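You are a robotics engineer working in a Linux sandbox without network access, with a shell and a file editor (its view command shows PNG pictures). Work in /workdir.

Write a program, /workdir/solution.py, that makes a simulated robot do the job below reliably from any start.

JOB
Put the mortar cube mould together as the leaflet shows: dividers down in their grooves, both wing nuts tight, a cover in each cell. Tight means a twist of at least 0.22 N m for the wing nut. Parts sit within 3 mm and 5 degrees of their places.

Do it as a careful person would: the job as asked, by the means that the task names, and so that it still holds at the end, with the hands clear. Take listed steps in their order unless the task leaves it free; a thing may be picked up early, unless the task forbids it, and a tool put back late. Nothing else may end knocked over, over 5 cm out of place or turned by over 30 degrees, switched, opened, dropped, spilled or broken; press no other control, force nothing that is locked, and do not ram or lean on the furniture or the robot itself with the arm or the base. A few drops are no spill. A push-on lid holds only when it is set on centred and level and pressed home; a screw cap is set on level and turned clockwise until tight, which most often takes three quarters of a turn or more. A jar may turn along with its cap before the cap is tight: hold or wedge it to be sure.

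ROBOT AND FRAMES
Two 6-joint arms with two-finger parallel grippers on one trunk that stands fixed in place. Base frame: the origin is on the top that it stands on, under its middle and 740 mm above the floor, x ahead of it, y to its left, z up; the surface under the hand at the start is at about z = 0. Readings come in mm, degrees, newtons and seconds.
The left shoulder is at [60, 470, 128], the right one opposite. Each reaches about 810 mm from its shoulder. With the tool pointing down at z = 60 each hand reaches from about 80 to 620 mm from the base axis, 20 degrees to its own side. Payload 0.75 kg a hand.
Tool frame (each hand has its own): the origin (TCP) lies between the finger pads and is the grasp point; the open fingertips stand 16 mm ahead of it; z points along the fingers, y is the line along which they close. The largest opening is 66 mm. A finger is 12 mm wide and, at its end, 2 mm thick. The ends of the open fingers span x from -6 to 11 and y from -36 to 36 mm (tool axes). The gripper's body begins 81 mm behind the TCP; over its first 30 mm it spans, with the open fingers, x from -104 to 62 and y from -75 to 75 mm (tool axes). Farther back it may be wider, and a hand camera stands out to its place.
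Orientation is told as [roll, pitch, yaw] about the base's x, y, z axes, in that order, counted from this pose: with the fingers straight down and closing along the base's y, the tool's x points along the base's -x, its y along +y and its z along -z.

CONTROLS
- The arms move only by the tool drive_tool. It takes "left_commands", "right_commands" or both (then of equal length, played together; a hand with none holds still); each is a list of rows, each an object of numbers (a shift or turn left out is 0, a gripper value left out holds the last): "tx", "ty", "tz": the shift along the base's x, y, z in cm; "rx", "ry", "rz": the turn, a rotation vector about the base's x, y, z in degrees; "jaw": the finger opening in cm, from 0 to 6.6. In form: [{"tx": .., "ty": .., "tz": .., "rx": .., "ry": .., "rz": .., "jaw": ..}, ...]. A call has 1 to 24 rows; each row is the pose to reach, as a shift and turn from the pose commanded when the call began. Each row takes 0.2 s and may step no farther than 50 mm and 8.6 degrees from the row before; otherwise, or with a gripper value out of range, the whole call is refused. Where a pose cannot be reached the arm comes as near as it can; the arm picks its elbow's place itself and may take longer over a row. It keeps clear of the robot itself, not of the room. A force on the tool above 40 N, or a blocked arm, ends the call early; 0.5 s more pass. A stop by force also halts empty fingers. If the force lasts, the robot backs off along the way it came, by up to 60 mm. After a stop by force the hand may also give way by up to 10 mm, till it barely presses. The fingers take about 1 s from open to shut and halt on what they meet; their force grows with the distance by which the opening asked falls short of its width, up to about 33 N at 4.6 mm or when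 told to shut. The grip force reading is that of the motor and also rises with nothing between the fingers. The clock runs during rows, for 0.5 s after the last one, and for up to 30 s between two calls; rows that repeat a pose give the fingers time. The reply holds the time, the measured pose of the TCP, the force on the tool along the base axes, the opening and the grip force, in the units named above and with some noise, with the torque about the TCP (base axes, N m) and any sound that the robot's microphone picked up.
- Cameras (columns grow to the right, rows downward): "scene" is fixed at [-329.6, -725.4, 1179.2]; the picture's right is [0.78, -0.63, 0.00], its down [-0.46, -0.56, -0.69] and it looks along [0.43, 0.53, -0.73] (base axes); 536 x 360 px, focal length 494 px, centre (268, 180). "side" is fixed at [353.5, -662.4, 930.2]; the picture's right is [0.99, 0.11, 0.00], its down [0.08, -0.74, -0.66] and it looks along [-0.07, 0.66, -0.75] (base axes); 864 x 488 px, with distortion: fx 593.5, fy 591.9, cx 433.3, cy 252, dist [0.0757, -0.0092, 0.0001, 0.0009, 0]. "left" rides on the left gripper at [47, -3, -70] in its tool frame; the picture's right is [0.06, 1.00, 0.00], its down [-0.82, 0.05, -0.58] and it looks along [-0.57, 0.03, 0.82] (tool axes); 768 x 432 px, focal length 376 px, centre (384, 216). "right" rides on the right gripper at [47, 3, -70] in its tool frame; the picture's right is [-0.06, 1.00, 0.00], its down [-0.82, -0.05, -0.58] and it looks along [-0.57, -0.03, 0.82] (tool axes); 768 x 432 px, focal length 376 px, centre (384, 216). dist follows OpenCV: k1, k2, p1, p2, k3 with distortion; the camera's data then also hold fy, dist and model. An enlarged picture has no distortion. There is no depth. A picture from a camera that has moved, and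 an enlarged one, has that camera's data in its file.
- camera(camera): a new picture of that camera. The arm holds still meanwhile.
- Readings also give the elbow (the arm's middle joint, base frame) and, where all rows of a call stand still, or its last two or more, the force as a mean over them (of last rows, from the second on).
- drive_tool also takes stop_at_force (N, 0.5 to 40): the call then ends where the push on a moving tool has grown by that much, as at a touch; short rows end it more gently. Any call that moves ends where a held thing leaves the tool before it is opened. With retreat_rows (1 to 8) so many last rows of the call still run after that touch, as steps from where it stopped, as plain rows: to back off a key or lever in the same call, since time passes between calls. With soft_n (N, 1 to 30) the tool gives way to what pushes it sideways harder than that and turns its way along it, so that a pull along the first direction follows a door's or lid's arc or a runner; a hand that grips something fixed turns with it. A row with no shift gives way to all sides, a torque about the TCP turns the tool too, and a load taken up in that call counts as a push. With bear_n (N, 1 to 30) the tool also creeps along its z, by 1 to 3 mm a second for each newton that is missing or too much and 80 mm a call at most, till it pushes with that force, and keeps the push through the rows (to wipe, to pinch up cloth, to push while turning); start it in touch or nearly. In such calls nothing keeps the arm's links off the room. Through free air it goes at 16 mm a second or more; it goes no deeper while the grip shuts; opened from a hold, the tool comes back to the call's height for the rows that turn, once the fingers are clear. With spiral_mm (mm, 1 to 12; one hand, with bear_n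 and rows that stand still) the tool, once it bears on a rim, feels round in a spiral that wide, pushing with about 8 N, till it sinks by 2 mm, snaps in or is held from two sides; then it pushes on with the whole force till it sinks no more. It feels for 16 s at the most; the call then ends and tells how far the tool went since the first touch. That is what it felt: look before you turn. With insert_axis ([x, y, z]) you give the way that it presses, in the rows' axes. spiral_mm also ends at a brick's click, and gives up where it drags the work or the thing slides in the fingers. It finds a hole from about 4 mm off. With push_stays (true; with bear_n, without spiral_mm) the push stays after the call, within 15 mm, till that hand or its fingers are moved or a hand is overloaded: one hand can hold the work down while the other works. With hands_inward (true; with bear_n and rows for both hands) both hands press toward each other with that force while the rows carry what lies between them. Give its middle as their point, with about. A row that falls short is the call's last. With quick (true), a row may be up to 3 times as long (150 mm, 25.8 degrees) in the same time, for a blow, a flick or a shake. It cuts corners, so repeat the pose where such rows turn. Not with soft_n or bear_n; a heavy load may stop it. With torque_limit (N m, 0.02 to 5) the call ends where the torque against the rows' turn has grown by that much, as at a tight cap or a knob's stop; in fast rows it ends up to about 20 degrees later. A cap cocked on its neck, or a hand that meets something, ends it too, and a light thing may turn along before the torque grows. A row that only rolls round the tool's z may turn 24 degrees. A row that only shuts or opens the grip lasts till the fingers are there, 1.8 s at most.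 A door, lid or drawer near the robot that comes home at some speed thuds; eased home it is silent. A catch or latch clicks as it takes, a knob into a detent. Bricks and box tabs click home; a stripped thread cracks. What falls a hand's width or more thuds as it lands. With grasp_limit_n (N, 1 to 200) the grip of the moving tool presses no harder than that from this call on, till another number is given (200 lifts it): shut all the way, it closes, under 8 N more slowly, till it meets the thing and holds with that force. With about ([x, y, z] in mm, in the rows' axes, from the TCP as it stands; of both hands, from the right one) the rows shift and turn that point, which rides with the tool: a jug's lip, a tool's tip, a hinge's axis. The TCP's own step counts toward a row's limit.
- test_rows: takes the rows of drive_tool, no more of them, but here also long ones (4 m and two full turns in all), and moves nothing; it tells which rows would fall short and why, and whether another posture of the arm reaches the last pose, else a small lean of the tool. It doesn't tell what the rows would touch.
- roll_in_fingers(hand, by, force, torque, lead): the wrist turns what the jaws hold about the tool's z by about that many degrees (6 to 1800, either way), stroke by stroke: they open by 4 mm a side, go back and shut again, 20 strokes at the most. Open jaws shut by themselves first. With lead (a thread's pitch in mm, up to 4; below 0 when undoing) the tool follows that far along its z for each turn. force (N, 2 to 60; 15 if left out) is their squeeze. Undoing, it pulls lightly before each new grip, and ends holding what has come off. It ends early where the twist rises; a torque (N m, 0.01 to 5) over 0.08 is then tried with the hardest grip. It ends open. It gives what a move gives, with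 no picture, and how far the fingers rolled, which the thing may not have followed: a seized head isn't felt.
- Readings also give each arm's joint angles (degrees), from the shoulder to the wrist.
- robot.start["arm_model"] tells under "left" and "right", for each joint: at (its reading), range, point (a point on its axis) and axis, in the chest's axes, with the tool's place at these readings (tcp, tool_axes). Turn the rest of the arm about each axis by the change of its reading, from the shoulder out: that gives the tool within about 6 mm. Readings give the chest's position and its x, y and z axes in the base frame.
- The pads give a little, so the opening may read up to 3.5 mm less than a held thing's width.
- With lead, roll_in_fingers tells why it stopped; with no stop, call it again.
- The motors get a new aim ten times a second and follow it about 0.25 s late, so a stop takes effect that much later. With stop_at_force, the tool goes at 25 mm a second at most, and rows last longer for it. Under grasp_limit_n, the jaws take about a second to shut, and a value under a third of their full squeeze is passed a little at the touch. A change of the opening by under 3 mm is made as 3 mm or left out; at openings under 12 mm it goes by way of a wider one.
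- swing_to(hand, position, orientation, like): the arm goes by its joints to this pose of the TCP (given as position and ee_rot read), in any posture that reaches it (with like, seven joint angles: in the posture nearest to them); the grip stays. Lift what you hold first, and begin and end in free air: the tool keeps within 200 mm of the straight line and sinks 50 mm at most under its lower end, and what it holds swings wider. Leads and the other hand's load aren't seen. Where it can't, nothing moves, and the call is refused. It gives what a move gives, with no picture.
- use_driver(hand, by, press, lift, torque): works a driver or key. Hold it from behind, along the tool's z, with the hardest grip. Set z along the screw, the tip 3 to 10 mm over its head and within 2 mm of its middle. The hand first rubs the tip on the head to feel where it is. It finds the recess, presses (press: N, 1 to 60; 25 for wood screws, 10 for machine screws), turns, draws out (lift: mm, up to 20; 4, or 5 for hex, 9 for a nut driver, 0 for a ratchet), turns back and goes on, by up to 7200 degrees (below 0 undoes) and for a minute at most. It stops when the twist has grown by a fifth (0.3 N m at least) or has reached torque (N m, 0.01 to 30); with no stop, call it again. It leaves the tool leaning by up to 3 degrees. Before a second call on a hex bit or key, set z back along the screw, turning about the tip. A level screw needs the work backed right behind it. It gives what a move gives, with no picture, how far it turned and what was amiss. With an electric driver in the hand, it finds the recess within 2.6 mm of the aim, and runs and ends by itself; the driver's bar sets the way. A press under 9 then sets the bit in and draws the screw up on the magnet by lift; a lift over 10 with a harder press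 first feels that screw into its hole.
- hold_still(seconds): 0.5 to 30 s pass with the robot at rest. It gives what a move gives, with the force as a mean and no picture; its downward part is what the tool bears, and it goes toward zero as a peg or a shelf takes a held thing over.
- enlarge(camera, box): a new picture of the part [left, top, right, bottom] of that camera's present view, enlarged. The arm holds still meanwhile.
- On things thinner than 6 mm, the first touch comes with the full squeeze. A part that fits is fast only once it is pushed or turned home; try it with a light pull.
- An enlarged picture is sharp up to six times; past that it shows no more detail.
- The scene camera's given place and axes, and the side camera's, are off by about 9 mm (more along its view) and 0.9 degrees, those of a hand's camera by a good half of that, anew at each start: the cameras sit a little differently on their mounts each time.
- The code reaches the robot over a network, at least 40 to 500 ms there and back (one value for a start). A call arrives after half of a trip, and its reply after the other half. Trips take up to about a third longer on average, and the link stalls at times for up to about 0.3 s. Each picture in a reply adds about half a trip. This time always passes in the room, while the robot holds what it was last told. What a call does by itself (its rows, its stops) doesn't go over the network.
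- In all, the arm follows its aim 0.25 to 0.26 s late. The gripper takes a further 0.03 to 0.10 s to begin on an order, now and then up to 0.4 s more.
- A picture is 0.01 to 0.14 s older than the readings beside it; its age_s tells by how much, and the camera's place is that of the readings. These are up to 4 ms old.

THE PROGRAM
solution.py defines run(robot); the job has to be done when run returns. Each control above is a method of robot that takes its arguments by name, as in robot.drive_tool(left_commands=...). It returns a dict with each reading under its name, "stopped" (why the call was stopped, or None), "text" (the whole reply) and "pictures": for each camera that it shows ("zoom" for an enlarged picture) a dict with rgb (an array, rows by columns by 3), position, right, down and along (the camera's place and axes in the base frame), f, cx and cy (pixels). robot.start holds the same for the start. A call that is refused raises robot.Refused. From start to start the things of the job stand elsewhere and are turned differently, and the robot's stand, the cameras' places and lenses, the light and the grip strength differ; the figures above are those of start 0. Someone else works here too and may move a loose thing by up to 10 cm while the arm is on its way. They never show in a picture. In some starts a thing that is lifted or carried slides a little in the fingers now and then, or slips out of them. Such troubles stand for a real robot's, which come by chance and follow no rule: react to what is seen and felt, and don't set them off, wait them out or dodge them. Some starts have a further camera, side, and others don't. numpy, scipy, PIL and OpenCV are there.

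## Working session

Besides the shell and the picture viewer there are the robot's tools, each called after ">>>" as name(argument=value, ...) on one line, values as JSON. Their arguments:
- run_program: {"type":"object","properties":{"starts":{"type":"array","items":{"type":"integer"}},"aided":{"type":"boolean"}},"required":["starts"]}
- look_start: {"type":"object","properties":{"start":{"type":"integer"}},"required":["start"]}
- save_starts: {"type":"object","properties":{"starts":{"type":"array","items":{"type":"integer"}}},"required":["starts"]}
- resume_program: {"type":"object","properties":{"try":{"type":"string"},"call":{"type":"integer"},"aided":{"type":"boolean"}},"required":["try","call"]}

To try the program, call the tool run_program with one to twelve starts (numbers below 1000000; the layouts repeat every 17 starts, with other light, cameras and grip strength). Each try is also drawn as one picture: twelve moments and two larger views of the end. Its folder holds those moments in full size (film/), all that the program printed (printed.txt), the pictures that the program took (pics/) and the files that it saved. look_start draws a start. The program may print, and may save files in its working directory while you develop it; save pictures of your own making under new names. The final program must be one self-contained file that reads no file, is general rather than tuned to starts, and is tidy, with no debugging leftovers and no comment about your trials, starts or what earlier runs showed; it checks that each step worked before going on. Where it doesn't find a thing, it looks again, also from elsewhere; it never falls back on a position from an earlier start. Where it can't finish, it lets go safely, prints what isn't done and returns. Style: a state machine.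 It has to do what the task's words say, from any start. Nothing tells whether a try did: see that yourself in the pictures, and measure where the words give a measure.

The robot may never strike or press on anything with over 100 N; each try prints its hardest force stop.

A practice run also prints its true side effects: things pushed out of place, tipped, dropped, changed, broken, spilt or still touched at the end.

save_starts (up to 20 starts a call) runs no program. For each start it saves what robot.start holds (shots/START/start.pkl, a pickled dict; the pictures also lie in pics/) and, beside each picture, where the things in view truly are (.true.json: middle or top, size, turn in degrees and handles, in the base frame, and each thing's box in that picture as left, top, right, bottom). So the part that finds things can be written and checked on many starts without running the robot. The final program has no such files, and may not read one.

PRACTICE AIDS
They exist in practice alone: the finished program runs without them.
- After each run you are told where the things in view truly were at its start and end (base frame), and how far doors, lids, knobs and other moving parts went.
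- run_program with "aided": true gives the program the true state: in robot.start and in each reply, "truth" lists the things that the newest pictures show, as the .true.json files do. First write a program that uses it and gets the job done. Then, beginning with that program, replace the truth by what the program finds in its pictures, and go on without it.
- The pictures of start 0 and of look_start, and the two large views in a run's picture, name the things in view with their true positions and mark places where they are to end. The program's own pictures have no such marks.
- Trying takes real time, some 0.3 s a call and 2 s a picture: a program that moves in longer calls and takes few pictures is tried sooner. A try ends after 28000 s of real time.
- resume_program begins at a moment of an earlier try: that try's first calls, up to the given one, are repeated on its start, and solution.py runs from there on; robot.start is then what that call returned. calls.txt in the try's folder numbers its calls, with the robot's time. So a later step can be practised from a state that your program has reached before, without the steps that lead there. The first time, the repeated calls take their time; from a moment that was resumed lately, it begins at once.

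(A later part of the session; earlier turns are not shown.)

View /workdir/view/a.png

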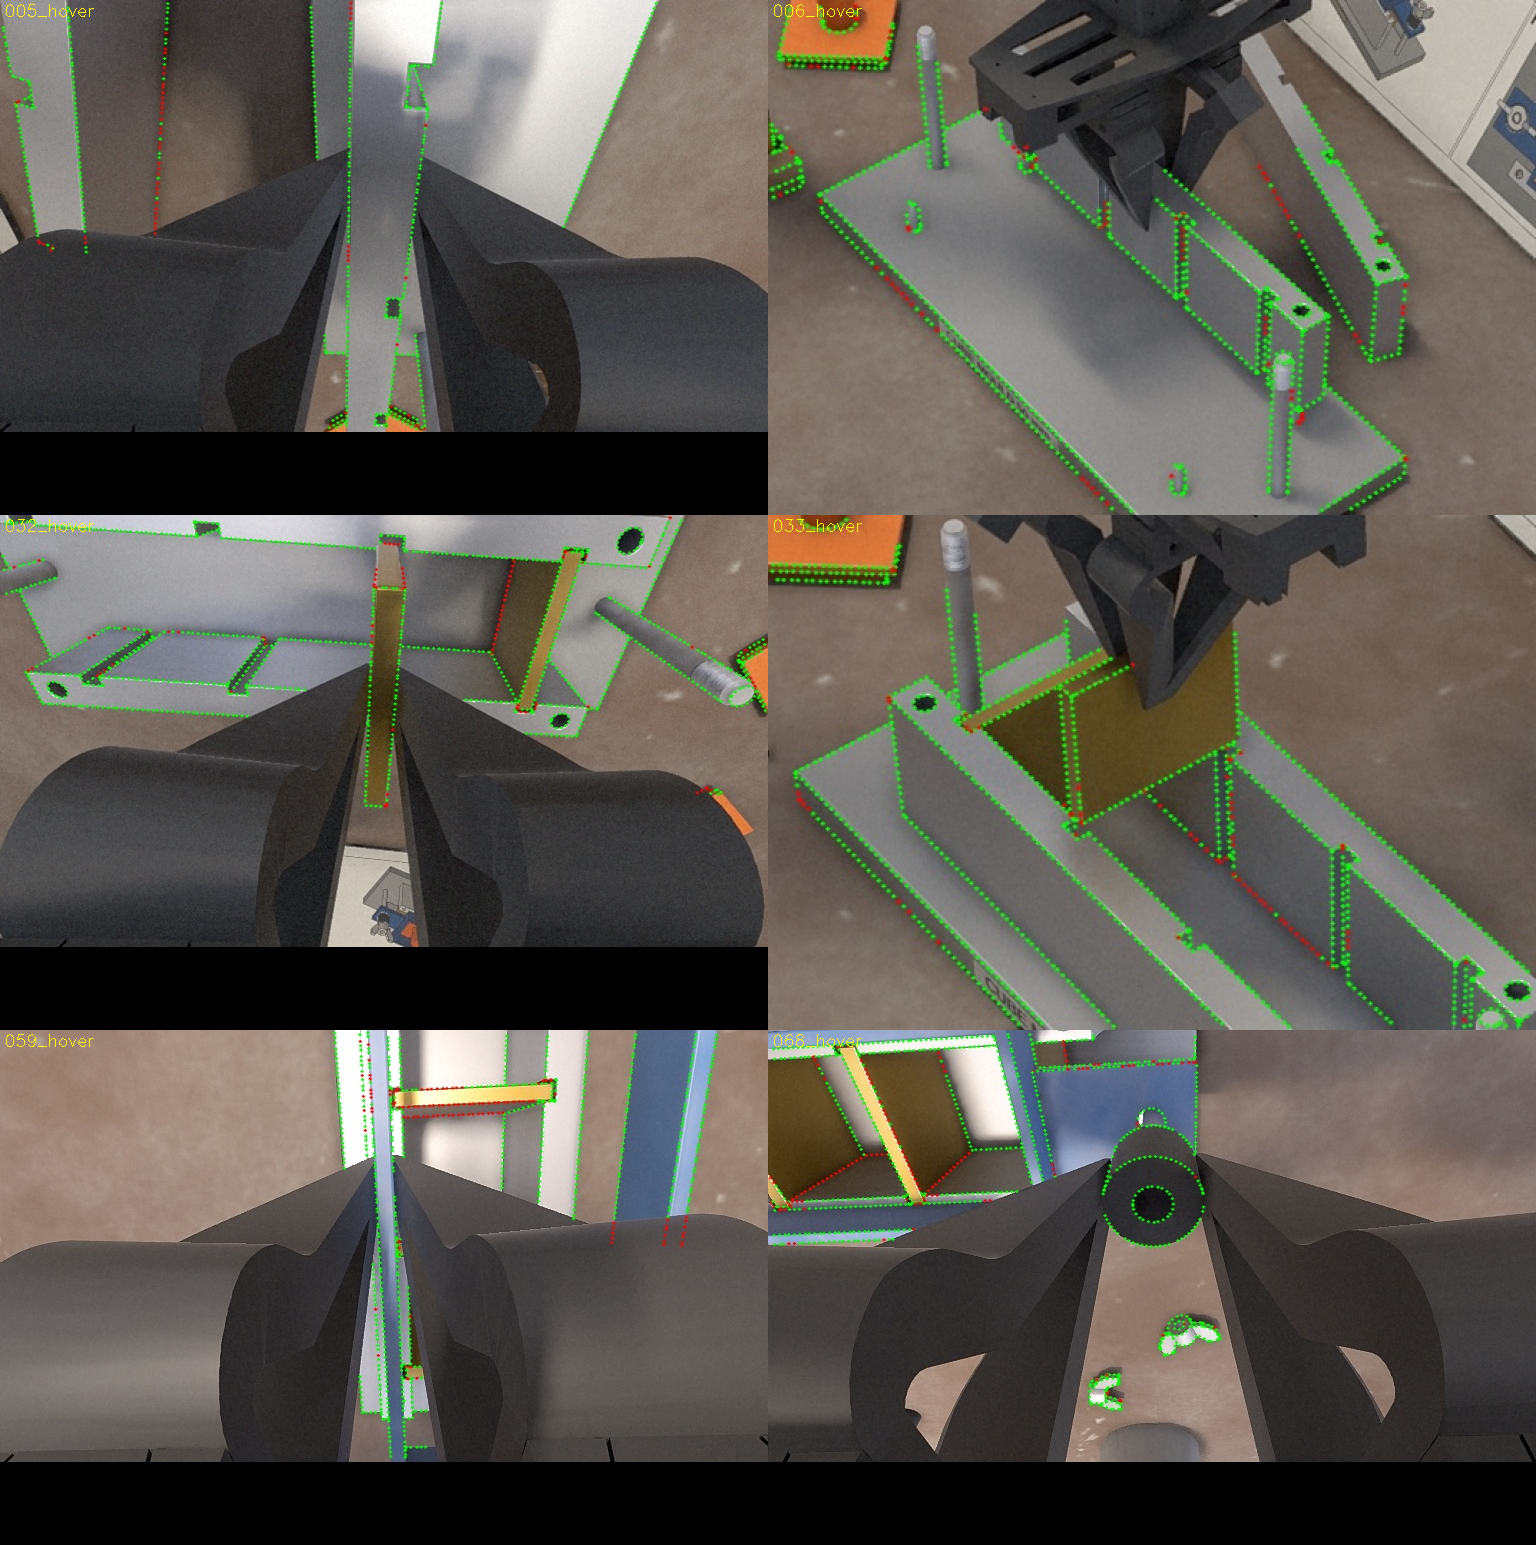

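```bash
cd /workdir; wc -l src/*.py exp/*.py tools/*.py; cat src/a_geometry.py src/b_parts.py
```

```text
  228 src/a_geometry.py
  144 src/b_parts.py
  269 src/c_vision.py
  242 src/d_arm.py
  129 src/e_bench.py
   96 src/f_plan.py
   41 exp/base.py
   19 exp/e1.py
   35 exp/e2.py
   39 exp/e3.py
   12 exp/e4.py
   15 exp/e5.py
    7 exp/e6.py
   45 exp/hooks.py
   27 exp/kin.py
   52 exp/skills.py
   15 tools/common.py
    4 tools/dev.py
   15 tools/j.py
   23 tools/ortho.py
    7 tools/sh.py
   52 tools/shapes_dev.py
   20 tools/t1.py
   46 tools/t2.py
   41 tools/t3.py
   40 tools/t4.py
   15 tools/t5.py
   11 tools/t6.py
   27 tools/t7.py
   13 tools/t8.py
 1729 total
import itertools
from enum import Enum, auto

import cv2
import numpy as np
from scipy import ndimage
from scipy.spatial import ConvexHull
from scipy.spatial.transform import Rotation

# ---------------------------------------------------------------- geometry

X, Y, Z = np.eye(3)
DOWN = np.diag([-1.0, 1.0, -1.0])
norm = np.linalg.norm


def unit(v):
    return v / np.maximum(norm(v, axis=-1, keepdims=True), 1e-12)


def turn(vector):
    """Rotation matrix of a rotation vector in degrees."""
    return cv2.Rodrigues(np.radians(np.asarray(vector, float)))[0]


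def turn_of(R):
    """Rotation vector in degrees of a rotation matrix."""
    return Rotation.from_matrix(R[:3, :3]).as_rotvec(degrees=True)


def frame(p=(0, 0, 0), R=None):
    T = np.eye(4)
    T[:3, 3] = p
    if R is not None:
        T[:3, :3] = R
    return T


def flat(x, y, yaw, z=0.0):
    return frame((x, y, z), turn(Z * yaw))


def inv(T):
    return frame(-T[:3, :3].T @ T[:3, 3], T[:3, :3].T)


def carry(T, points):
    return np.asarray(points, float) @ T[:3, :3].T + T[:3, 3]


def nudge(T, step):
    """T shifted and turned (mm, degrees) in its own axes."""
    return T @ frame(step[:3], turn(step[3:]))


def step_between(A, B):
    D = inv(A) @ B
    return np.r_[D[:3, 3], turn_of(D)]


def shifted(T, v):
    return frame(T[:3, 3] + v, T[:3, :3])


def yaw_of(T):
    return np.degrees(np.arctan2(T[1, 0], T[0, 0]))


def angle(a, b):
    return np.degrees(np.arccos(np.clip(unit(a) @ unit(b), -1, 1)))


def wrap(a, period=360):
    return (a + period / 2) % period - period / 2


def corners(low, high):
    return np.array(list(itertools.product(*zip(low, high))), float)


class Solid:
    """A convex body, given by points that span it."""

    def __init__(self, points):
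        hull = ConvexHull(points)
        self.points = hull.points[hull.vertices]
        self.triangles = hull.points[hull.simplices]
        self.planes = np.unique(hull.equations.round(5), axis=0)
        self.middle = (self.points.min(0) + self.points.max(0)) / 2
        self.radius = norm(self.points - self.middle, axis=1).max()

    def hides(self, points, eye):
        """Which of the points the body hides from the eye."""
        ray = points - eye
        to_middle = self.middle - eye
        t = np.clip(ray @ to_middle / np.einsum("ij,ij->i", ray, ray), 0, 1)
        near = norm(ray * t[:, None] - to_middle, axis=1) < self.radius
        if near.any():
            start = self.planes[:, :3] @ eye + self.planes[:, 3]
            slope = ray[near] @ self.planes[:, :3].T
            slope[np.abs(slope) < 1e-9] = 1e-9
            t = -start / slope
            enter = np.where(slope < 0, t, 0).max(1)
            leave = np.where(slope > 0, t, 1).min(1)
            near[near] = np.maximum(enter, 0) < np.minimum(leave, 1)
        return near

    def distance(self, points):
        return (points @ self.planes[:, :3].T + self.planes[:, 3]).max(-1)

    def skin(self, spacing):
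        """Points all over its surface."""
        points = []
        for a, b, c in self.triangles:
            n = int(max(norm(b - a), norm(c - a), norm(c - b)) / spacing) + 1
            u, v = np.triu_indices(n + 1)
            points.append(a + np.outer(u / n, b - a) + np.outer(1 - v / n, c - a))
        points = np.vstack(points)
        return np.vstack([self.points, points[np.unique(np.round(points / spacing), axis=0, return_index=True)[1]]])


class Shape:
    """A rigid part: sampled edges that a camera can see, and convex solids."""

    SPACING = 0.7

    def __init__(self, name, paint, weight=0.0):
        self.name, self.paint, self.weight = name, paint, weight
        self.runs, self.cones, self.solids = [], [], []

    def _add(self, *columns):
        self.runs.append(np.stack(np.broadcast_arrays(*columns), 1))

    def edge(self, a, b, n1, n2, hollow=False):
        """A straight edge between two faces with the outward normals n1 and n2."""
        a, b, n1, n2 = (np.asarray(v, float) for v in (a, b, n1, n2))
        length = norm(b - a)
        count = int(length / self.SPACING + 0.618) + 1
        t = (np.arange(count) + 0.5) / count
        for piece in np.array_split(t, int(length / 43.3) + 1):
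            self._faces(a + piece[:, None] * (b - a), unit(b - a), n1, n2, hollow)

    def _faces(self, points, tangent, n1, n2, hollow):
        cos = np.sum(n1 * n2, -1, keepdims=True)
        sign = 1 if hollow else -1
        self._add(points, tangent, n1, n2, sign * unit(n2 - cos * n1), sign * unit(n1 - cos * n2))

    def rim(self, x, y, z, r, up=1, bore=False, hollow=False):
        """The circle where a level face meets an upright cylinder or bore."""
        for quarter in np.array_split(np.linspace(0, 2 * np.pi, 64, endpoint=False), 4):
            out = np.c_[np.cos(quarter), np.sin(quarter), 0 * quarter]
            self._faces([x, y, z] + r * out, np.cross(Z, out), Z * up, -out if bore else out, hollow)

    def outline(self, points, normal, depth, skip=(), back=True):
        """Edges of a prism: points go anticlockwise round its face, and it reaches depth behind."""
        points, normal = np.asarray(points, float), np.asarray(normal, float)
        along = np.roll(points, -1, 0) - points
        out = unit(np.cross(along, normal))
        for k, p in enumerate(points):
            q = p - normal * depth
            if k not in skip:
                self.edge(p, p + along[k], normal, out[k])
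                if back:
                    self.edge(q, q + along[k], -normal, out[k])
                if (k - 1) % len(points) not in skip:
                    self.edge(p, q, out[k - 1], out[k], np.cross(along[k - 1], along[k]) @ normal < 0)

    def block(self, low, high):
        self.solids.append(Solid(corners(low, high)))

    def box(self, low, high, **how):
        (x0, y0, z0), (x1, y1, z1) = low, high
        self.outline([(x0, y0, z1), (x1, y0, z1), (x1, y1, z1), (x0, y1, z1)], Z, z1 - z0, **how)
        self.block(low, high)

    def cone(self, x, y, z0, r0, z1, r1, seen=True):
        """An upright cylinder or cone, whose outline depends on the view."""
        if seen:
            self.cones.append((x, y, z0, r0, z1, r1))
        a = np.linspace(0, 2 * np.pi, 12, endpoint=False)
        self.solids.append(Solid(np.vstack([np.c_[x + r * np.cos(a), y + r * np.sin(a), z + 0 * a]
                                            for z, r in ((z0, r0), (z1, r1))])))

    def finish(self):
        self.points = np.vstack([s.points for s in self.solids])
        self.middle = (self.points.min(0) + self.points.max(0)) / 2
        self.radius = norm(self.points - self.middle, axis=1).max()
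        self.skin = np.vstack([s.skin(max(4, self.radius / 25)) for s in self.solids])
        self.samples = np.concatenate(self.runs + [np.zeros((0, 6, 3))])
        self.run_of = np.repeat(np.arange(len(self.runs)), [len(r) for r in self.runs])
        return self

    def edges_for(self, eye):
        """Samples (point, tangent, two normals, two ways into the faces) and their run numbers."""
        samples, runs, run = [self.samples], [self.run_of], len(self.runs)
        for x, y, z0, r0, z1, r1 in self.cones:
            dx, dy = eye[0] - x, eye[1] - y
            cos = (r0 + (r1 - r0) * (eye[2] - z0) / (z1 - z0)) / max(np.hypot(dx, dy), 1e-6)
            count = int((z1 - z0) / self.SPACING + 0.618) + 1
            t = ((np.arange(count) + 0.5) / count)[:, None]
            for side in (-1, 1) if abs(cos) < 0.9 else ():
                a = np.arctan2(dy, dx) + side * np.arccos(cos)
                out = np.array([np.cos(a), np.sin(a), 0])
                low, high = [x, y, z0] + r0 * out, [x, y, z1] + r1 * out
                facing = unit(eye - low) * 0.3
                samples.append(np.stack(np.broadcast_arrays(
                    low + t * (high - low), unit(high - low), out + facing, out - facing, -out, -out), 1))
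                runs.append(np.full(count, run))
                run += 1
        return np.concatenate(samples), np.concatenate(runs).astype(int)

    def hides(self, points, eye):
        hidden = np.zeros(len(points), bool)
        ray = points - eye
        t = np.clip(ray @ (self.middle - eye) / np.einsum("ij,ij->i", ray, ray), 0, 1)
        near = np.flatnonzero(norm(eye + ray * t[:, None] - self.middle, axis=1) < self.radius)
        for solid in self.solids:
            if len(near):
                behind = solid.hides(points[near], eye)
                hidden[near[behind]] = True
                near = near[~behind]
        return hidden

    def distance(self, points, within=25):
        """The least distance of the points from the shape, if under the given one."""
        points = points[np.all((points > self.points.min(0) - within) & (points < self.points.max(0) + within), 1)]
        return min(s.distance(points).min(initial=within) for s in self.solids)


# ---------------------------------------------------------------- the kit and the gripper (mm, N)

PLATE_TOP, PIN_TOP, STUD_TOP = 12.0, 27.5, 97.0
STUD_X, PIN_X, PIN_Y = 126.0, 99.0, 32.0
GROOVES, CELLS = (-84.0, -28.0, 28.0, 84.0), (-56.0, 0.0, 56.0)
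WALL_TOP = PLATE_TOP + 50
LUG_TOP = WALL_TOP + 6
SPACER_TOP = LUG_TOP + 20
RACK_FLOOR, RACK_SLOTS = 6.0, (-54.0, -18.0, 18.0, 54.0)
PLUG = 6.8
PITCH = 1.25


def plate_shape():
    s = Shape("plate", "grey")
    s.box((-144.6, -54.6, 0), (144.6, 54.6, PLATE_TOP))
    for a in (-1, 1):
        s.cone(a * STUD_X, 0, PLATE_TOP, 3.95, STUD_TOP - 2, 3.95)
        s.cone(a * STUD_X, 0, STUD_TOP - 2, 3.95, STUD_TOP, 3.1, seen=False)
        s.rim(a * STUD_X, 0, STUD_TOP, 3.1)
        for y in (-PIN_Y, PIN_Y):
            s.cone(a * PIN_X, y, PLATE_TOP, 2.85, PIN_TOP - 3.5, 2.85)
            s.cone(a * PIN_X, y, PIN_TOP - 3.5, 2.85, PIN_TOP, 1.2)
            s.rim(a * PIN_X, y, PIN_TOP, 1.2)
            s.rim(a * PIN_X, y, PLATE_TOP, 2.85, hollow=True)
    return s.finish()


def wall_shape():
    """Its grooves are on its -y side."""
    s = Shape("wall", "grey", 3.8)
    half, thick, groove, floor = 108, 6.95, 3.6, -3.05
    face = [(-half, -thick)]
    for x in GROOVES:
        face += [(x - groove, -thick), (x - groove, floor), (x + groove, floor), (x + groove, -thick)]
    face += [(half, -thick)]
    s.outline([(x, y, 50) for x, y in face + [(half, thick), (-half, thick)]], Z, 50)
    s.block((-half, floor, 0), (half, thick, 50))
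    for (x0, _), (x1, _) in zip(face[::4], face[1::4]):
        s.block((x0, -thick, 0), (x1, 0, 50))
    for x in (-PIN_X, PIN_X):
        s.rim(x, 0, 50, 3.5, bore=True)
    return s.finish()


def divider_shape():
    s = Shape("divider", "brass", 1.0)
    s.box((-2.85, -28.35, 0), (2.85, 28.35, 50))
    return s.finish()


def collar_shape():
    s = Shape("collar", "blue", 1.5)
    (x0, y0), (x1, y1), top, lug = (85.6, 29.5), (89.45, 33.4), 19.8, 5.8
    s.outline([(-x1, -y1, top), (x1, -y1, top), (x1, y1, top), (-x1, y1, top)], Z, top)
    s.outline([(-x0, -y0, top), (-x0, y0, top), (x0, y0, top), (x0, -y0, top)], Z, top)
    for a in (-1, 1):
        s.block((-x1, a * y0, 0), (x1, a * y1, top))
        s.block((a * x0, -y1, 0), (a * x1, y1, top))
        s.box((a * x1, -a * 18, 0), (a * 141, a * 18, lug), skip=(3,))
        s.rim(a * STUD_X, 0, lug, 4.8, bore=True)
        s.edge((a * x1, -18, lug), (a * x1, 18, lug), Z, a * X, hollow=True)
    return s.finish()


def spacer_shape():
    s = Shape("spacer", "dark", 0.2)
    s.cone(0, 0, 0, 11, 20, 11)
    for z, up in ((0, -1), (20, 1)):
        s.rim(0, 0, z, 11, up)
        s.rim(0, 0, z, 4.4, up, bore=True)
    return s.finish()


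def nut_shape():
    """Its wings stand out along x."""
    s = Shape("wing nut", "grey", 0.3)
    s.cone(0, 0, 0, 9, 13, 8.3)
    for z, r, up in ((0, 9, -1), (13, 8.3, 1)):
        s.rim(0, 0, z, r, up)
        s.rim(0, 0, z, 4, up, bore=True)
    for a in (-1, 1):
        wing = np.array([(a * x, -a * 1.6, z) for x, z in
                         ((8.8, 3), (15.5, 6), (22, 14.5), (22, 24), (14.3, 24), (8.4, 13))])
        s.outline(wing, -a * Y, 3.2, skip=(5,))
        s.solids.append(Solid(np.vstack([wing, wing * [1, -1, 1]])))
    return s.finish()


def cover_shape():
    s = Shape("cover", "orange", 0.4)
    s.box((-23.3, -23.3, 0), (23.3, 23.3, PLUG))
    s.box((-26.7, -26.7, PLUG), (26.7, 26.7, 9.7))
    s.cone(0, 0, 9.7, 8.5, 21, 8.5)
    s.cone(0, 0, 24, 10.2, 38, 10.2)
    s.cone(0, 0, 21, 8.5, 40, 9.5, seen=False)
    s.rim(0, 0, 9.7, 8.5, hollow=True)
    s.rim(0, 0, 39.3, 9.5)
    return s.finish()


def rack_shape():
    s = Shape("rack", "wood")
    s.box((-70, -34.9, 0), (70, 34.9, 5.5))
    ends = [-70] + [x + a * 4 for x in RACK_SLOTS for a in (-1, 1)] + [70]
    for x0, x1 in zip(ends[::2], ends[1::2]):
        s.box((x0, -34.9, 5.5), (x1, 34.9, 15.5), back=False)
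    return s.finish()


def finger_shape(side):
    """In the tool's axes, with its pad at y = 0."""
    s = Shape("finger", "dark")
    front, back, heel, tip, knuckle = np.array(
        [(9, 0, 16), (-0.7, 0, 16), (-23.2, 6.1, -45), (9.1, 1.9, 16), (18.4, 21.5, -30)]) * [1, side, 1]
    s.edge(front, back, -side * Y, Z)
    s.edge(back, heel, -side * Y, -X)
    s.edge(tip, tip + 0.8 * (knuckle - tip), X, side * Y + 0.3 * Z)
    rest = np.array([(-0.7, 1.9, 16), (-23.2, 28, -45), (18, 2, -45), (18, 28, -45)]) * [1, side, 1]
    s.solids.append(Solid(np.vstack([front, back, heel, tip, knuckle, rest])))
    s.block((-23, side * 4, -81), (19, side * 42, -39))
    return s.finish()


def palm_shape():
    s = Shape("palm", "dark")
    s.block((-104, -75, -125), (62, 75, -81))
    s.block((-45, -45, -235), (45, 45, -125))
    s.block((30, -25, -100), (68, 25, -62))
    return s.finish()


def post_shape():
    s = Shape("post", "dark")
    s.cone(0, 0, 0, 60, 70, 60, seen=False)
    for z in range(70, 700, 70):
        s.cone(0, 0, z, 32, z + 70, 32, seen=False)
    return s.finish()


PLATE, WALL, DIVIDER, COLLAR = plate_shape(), wall_shape(), divider_shape(), collar_shape()
SPACER, NUT, COVER, RACK = spacer_shape(), nut_shape(), cover_shape(), rack_shape()
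FINGERS, PALM, POST = {side: finger_shape(side) for side in (-1, 1)}, palm_shape(), post_shape()
```

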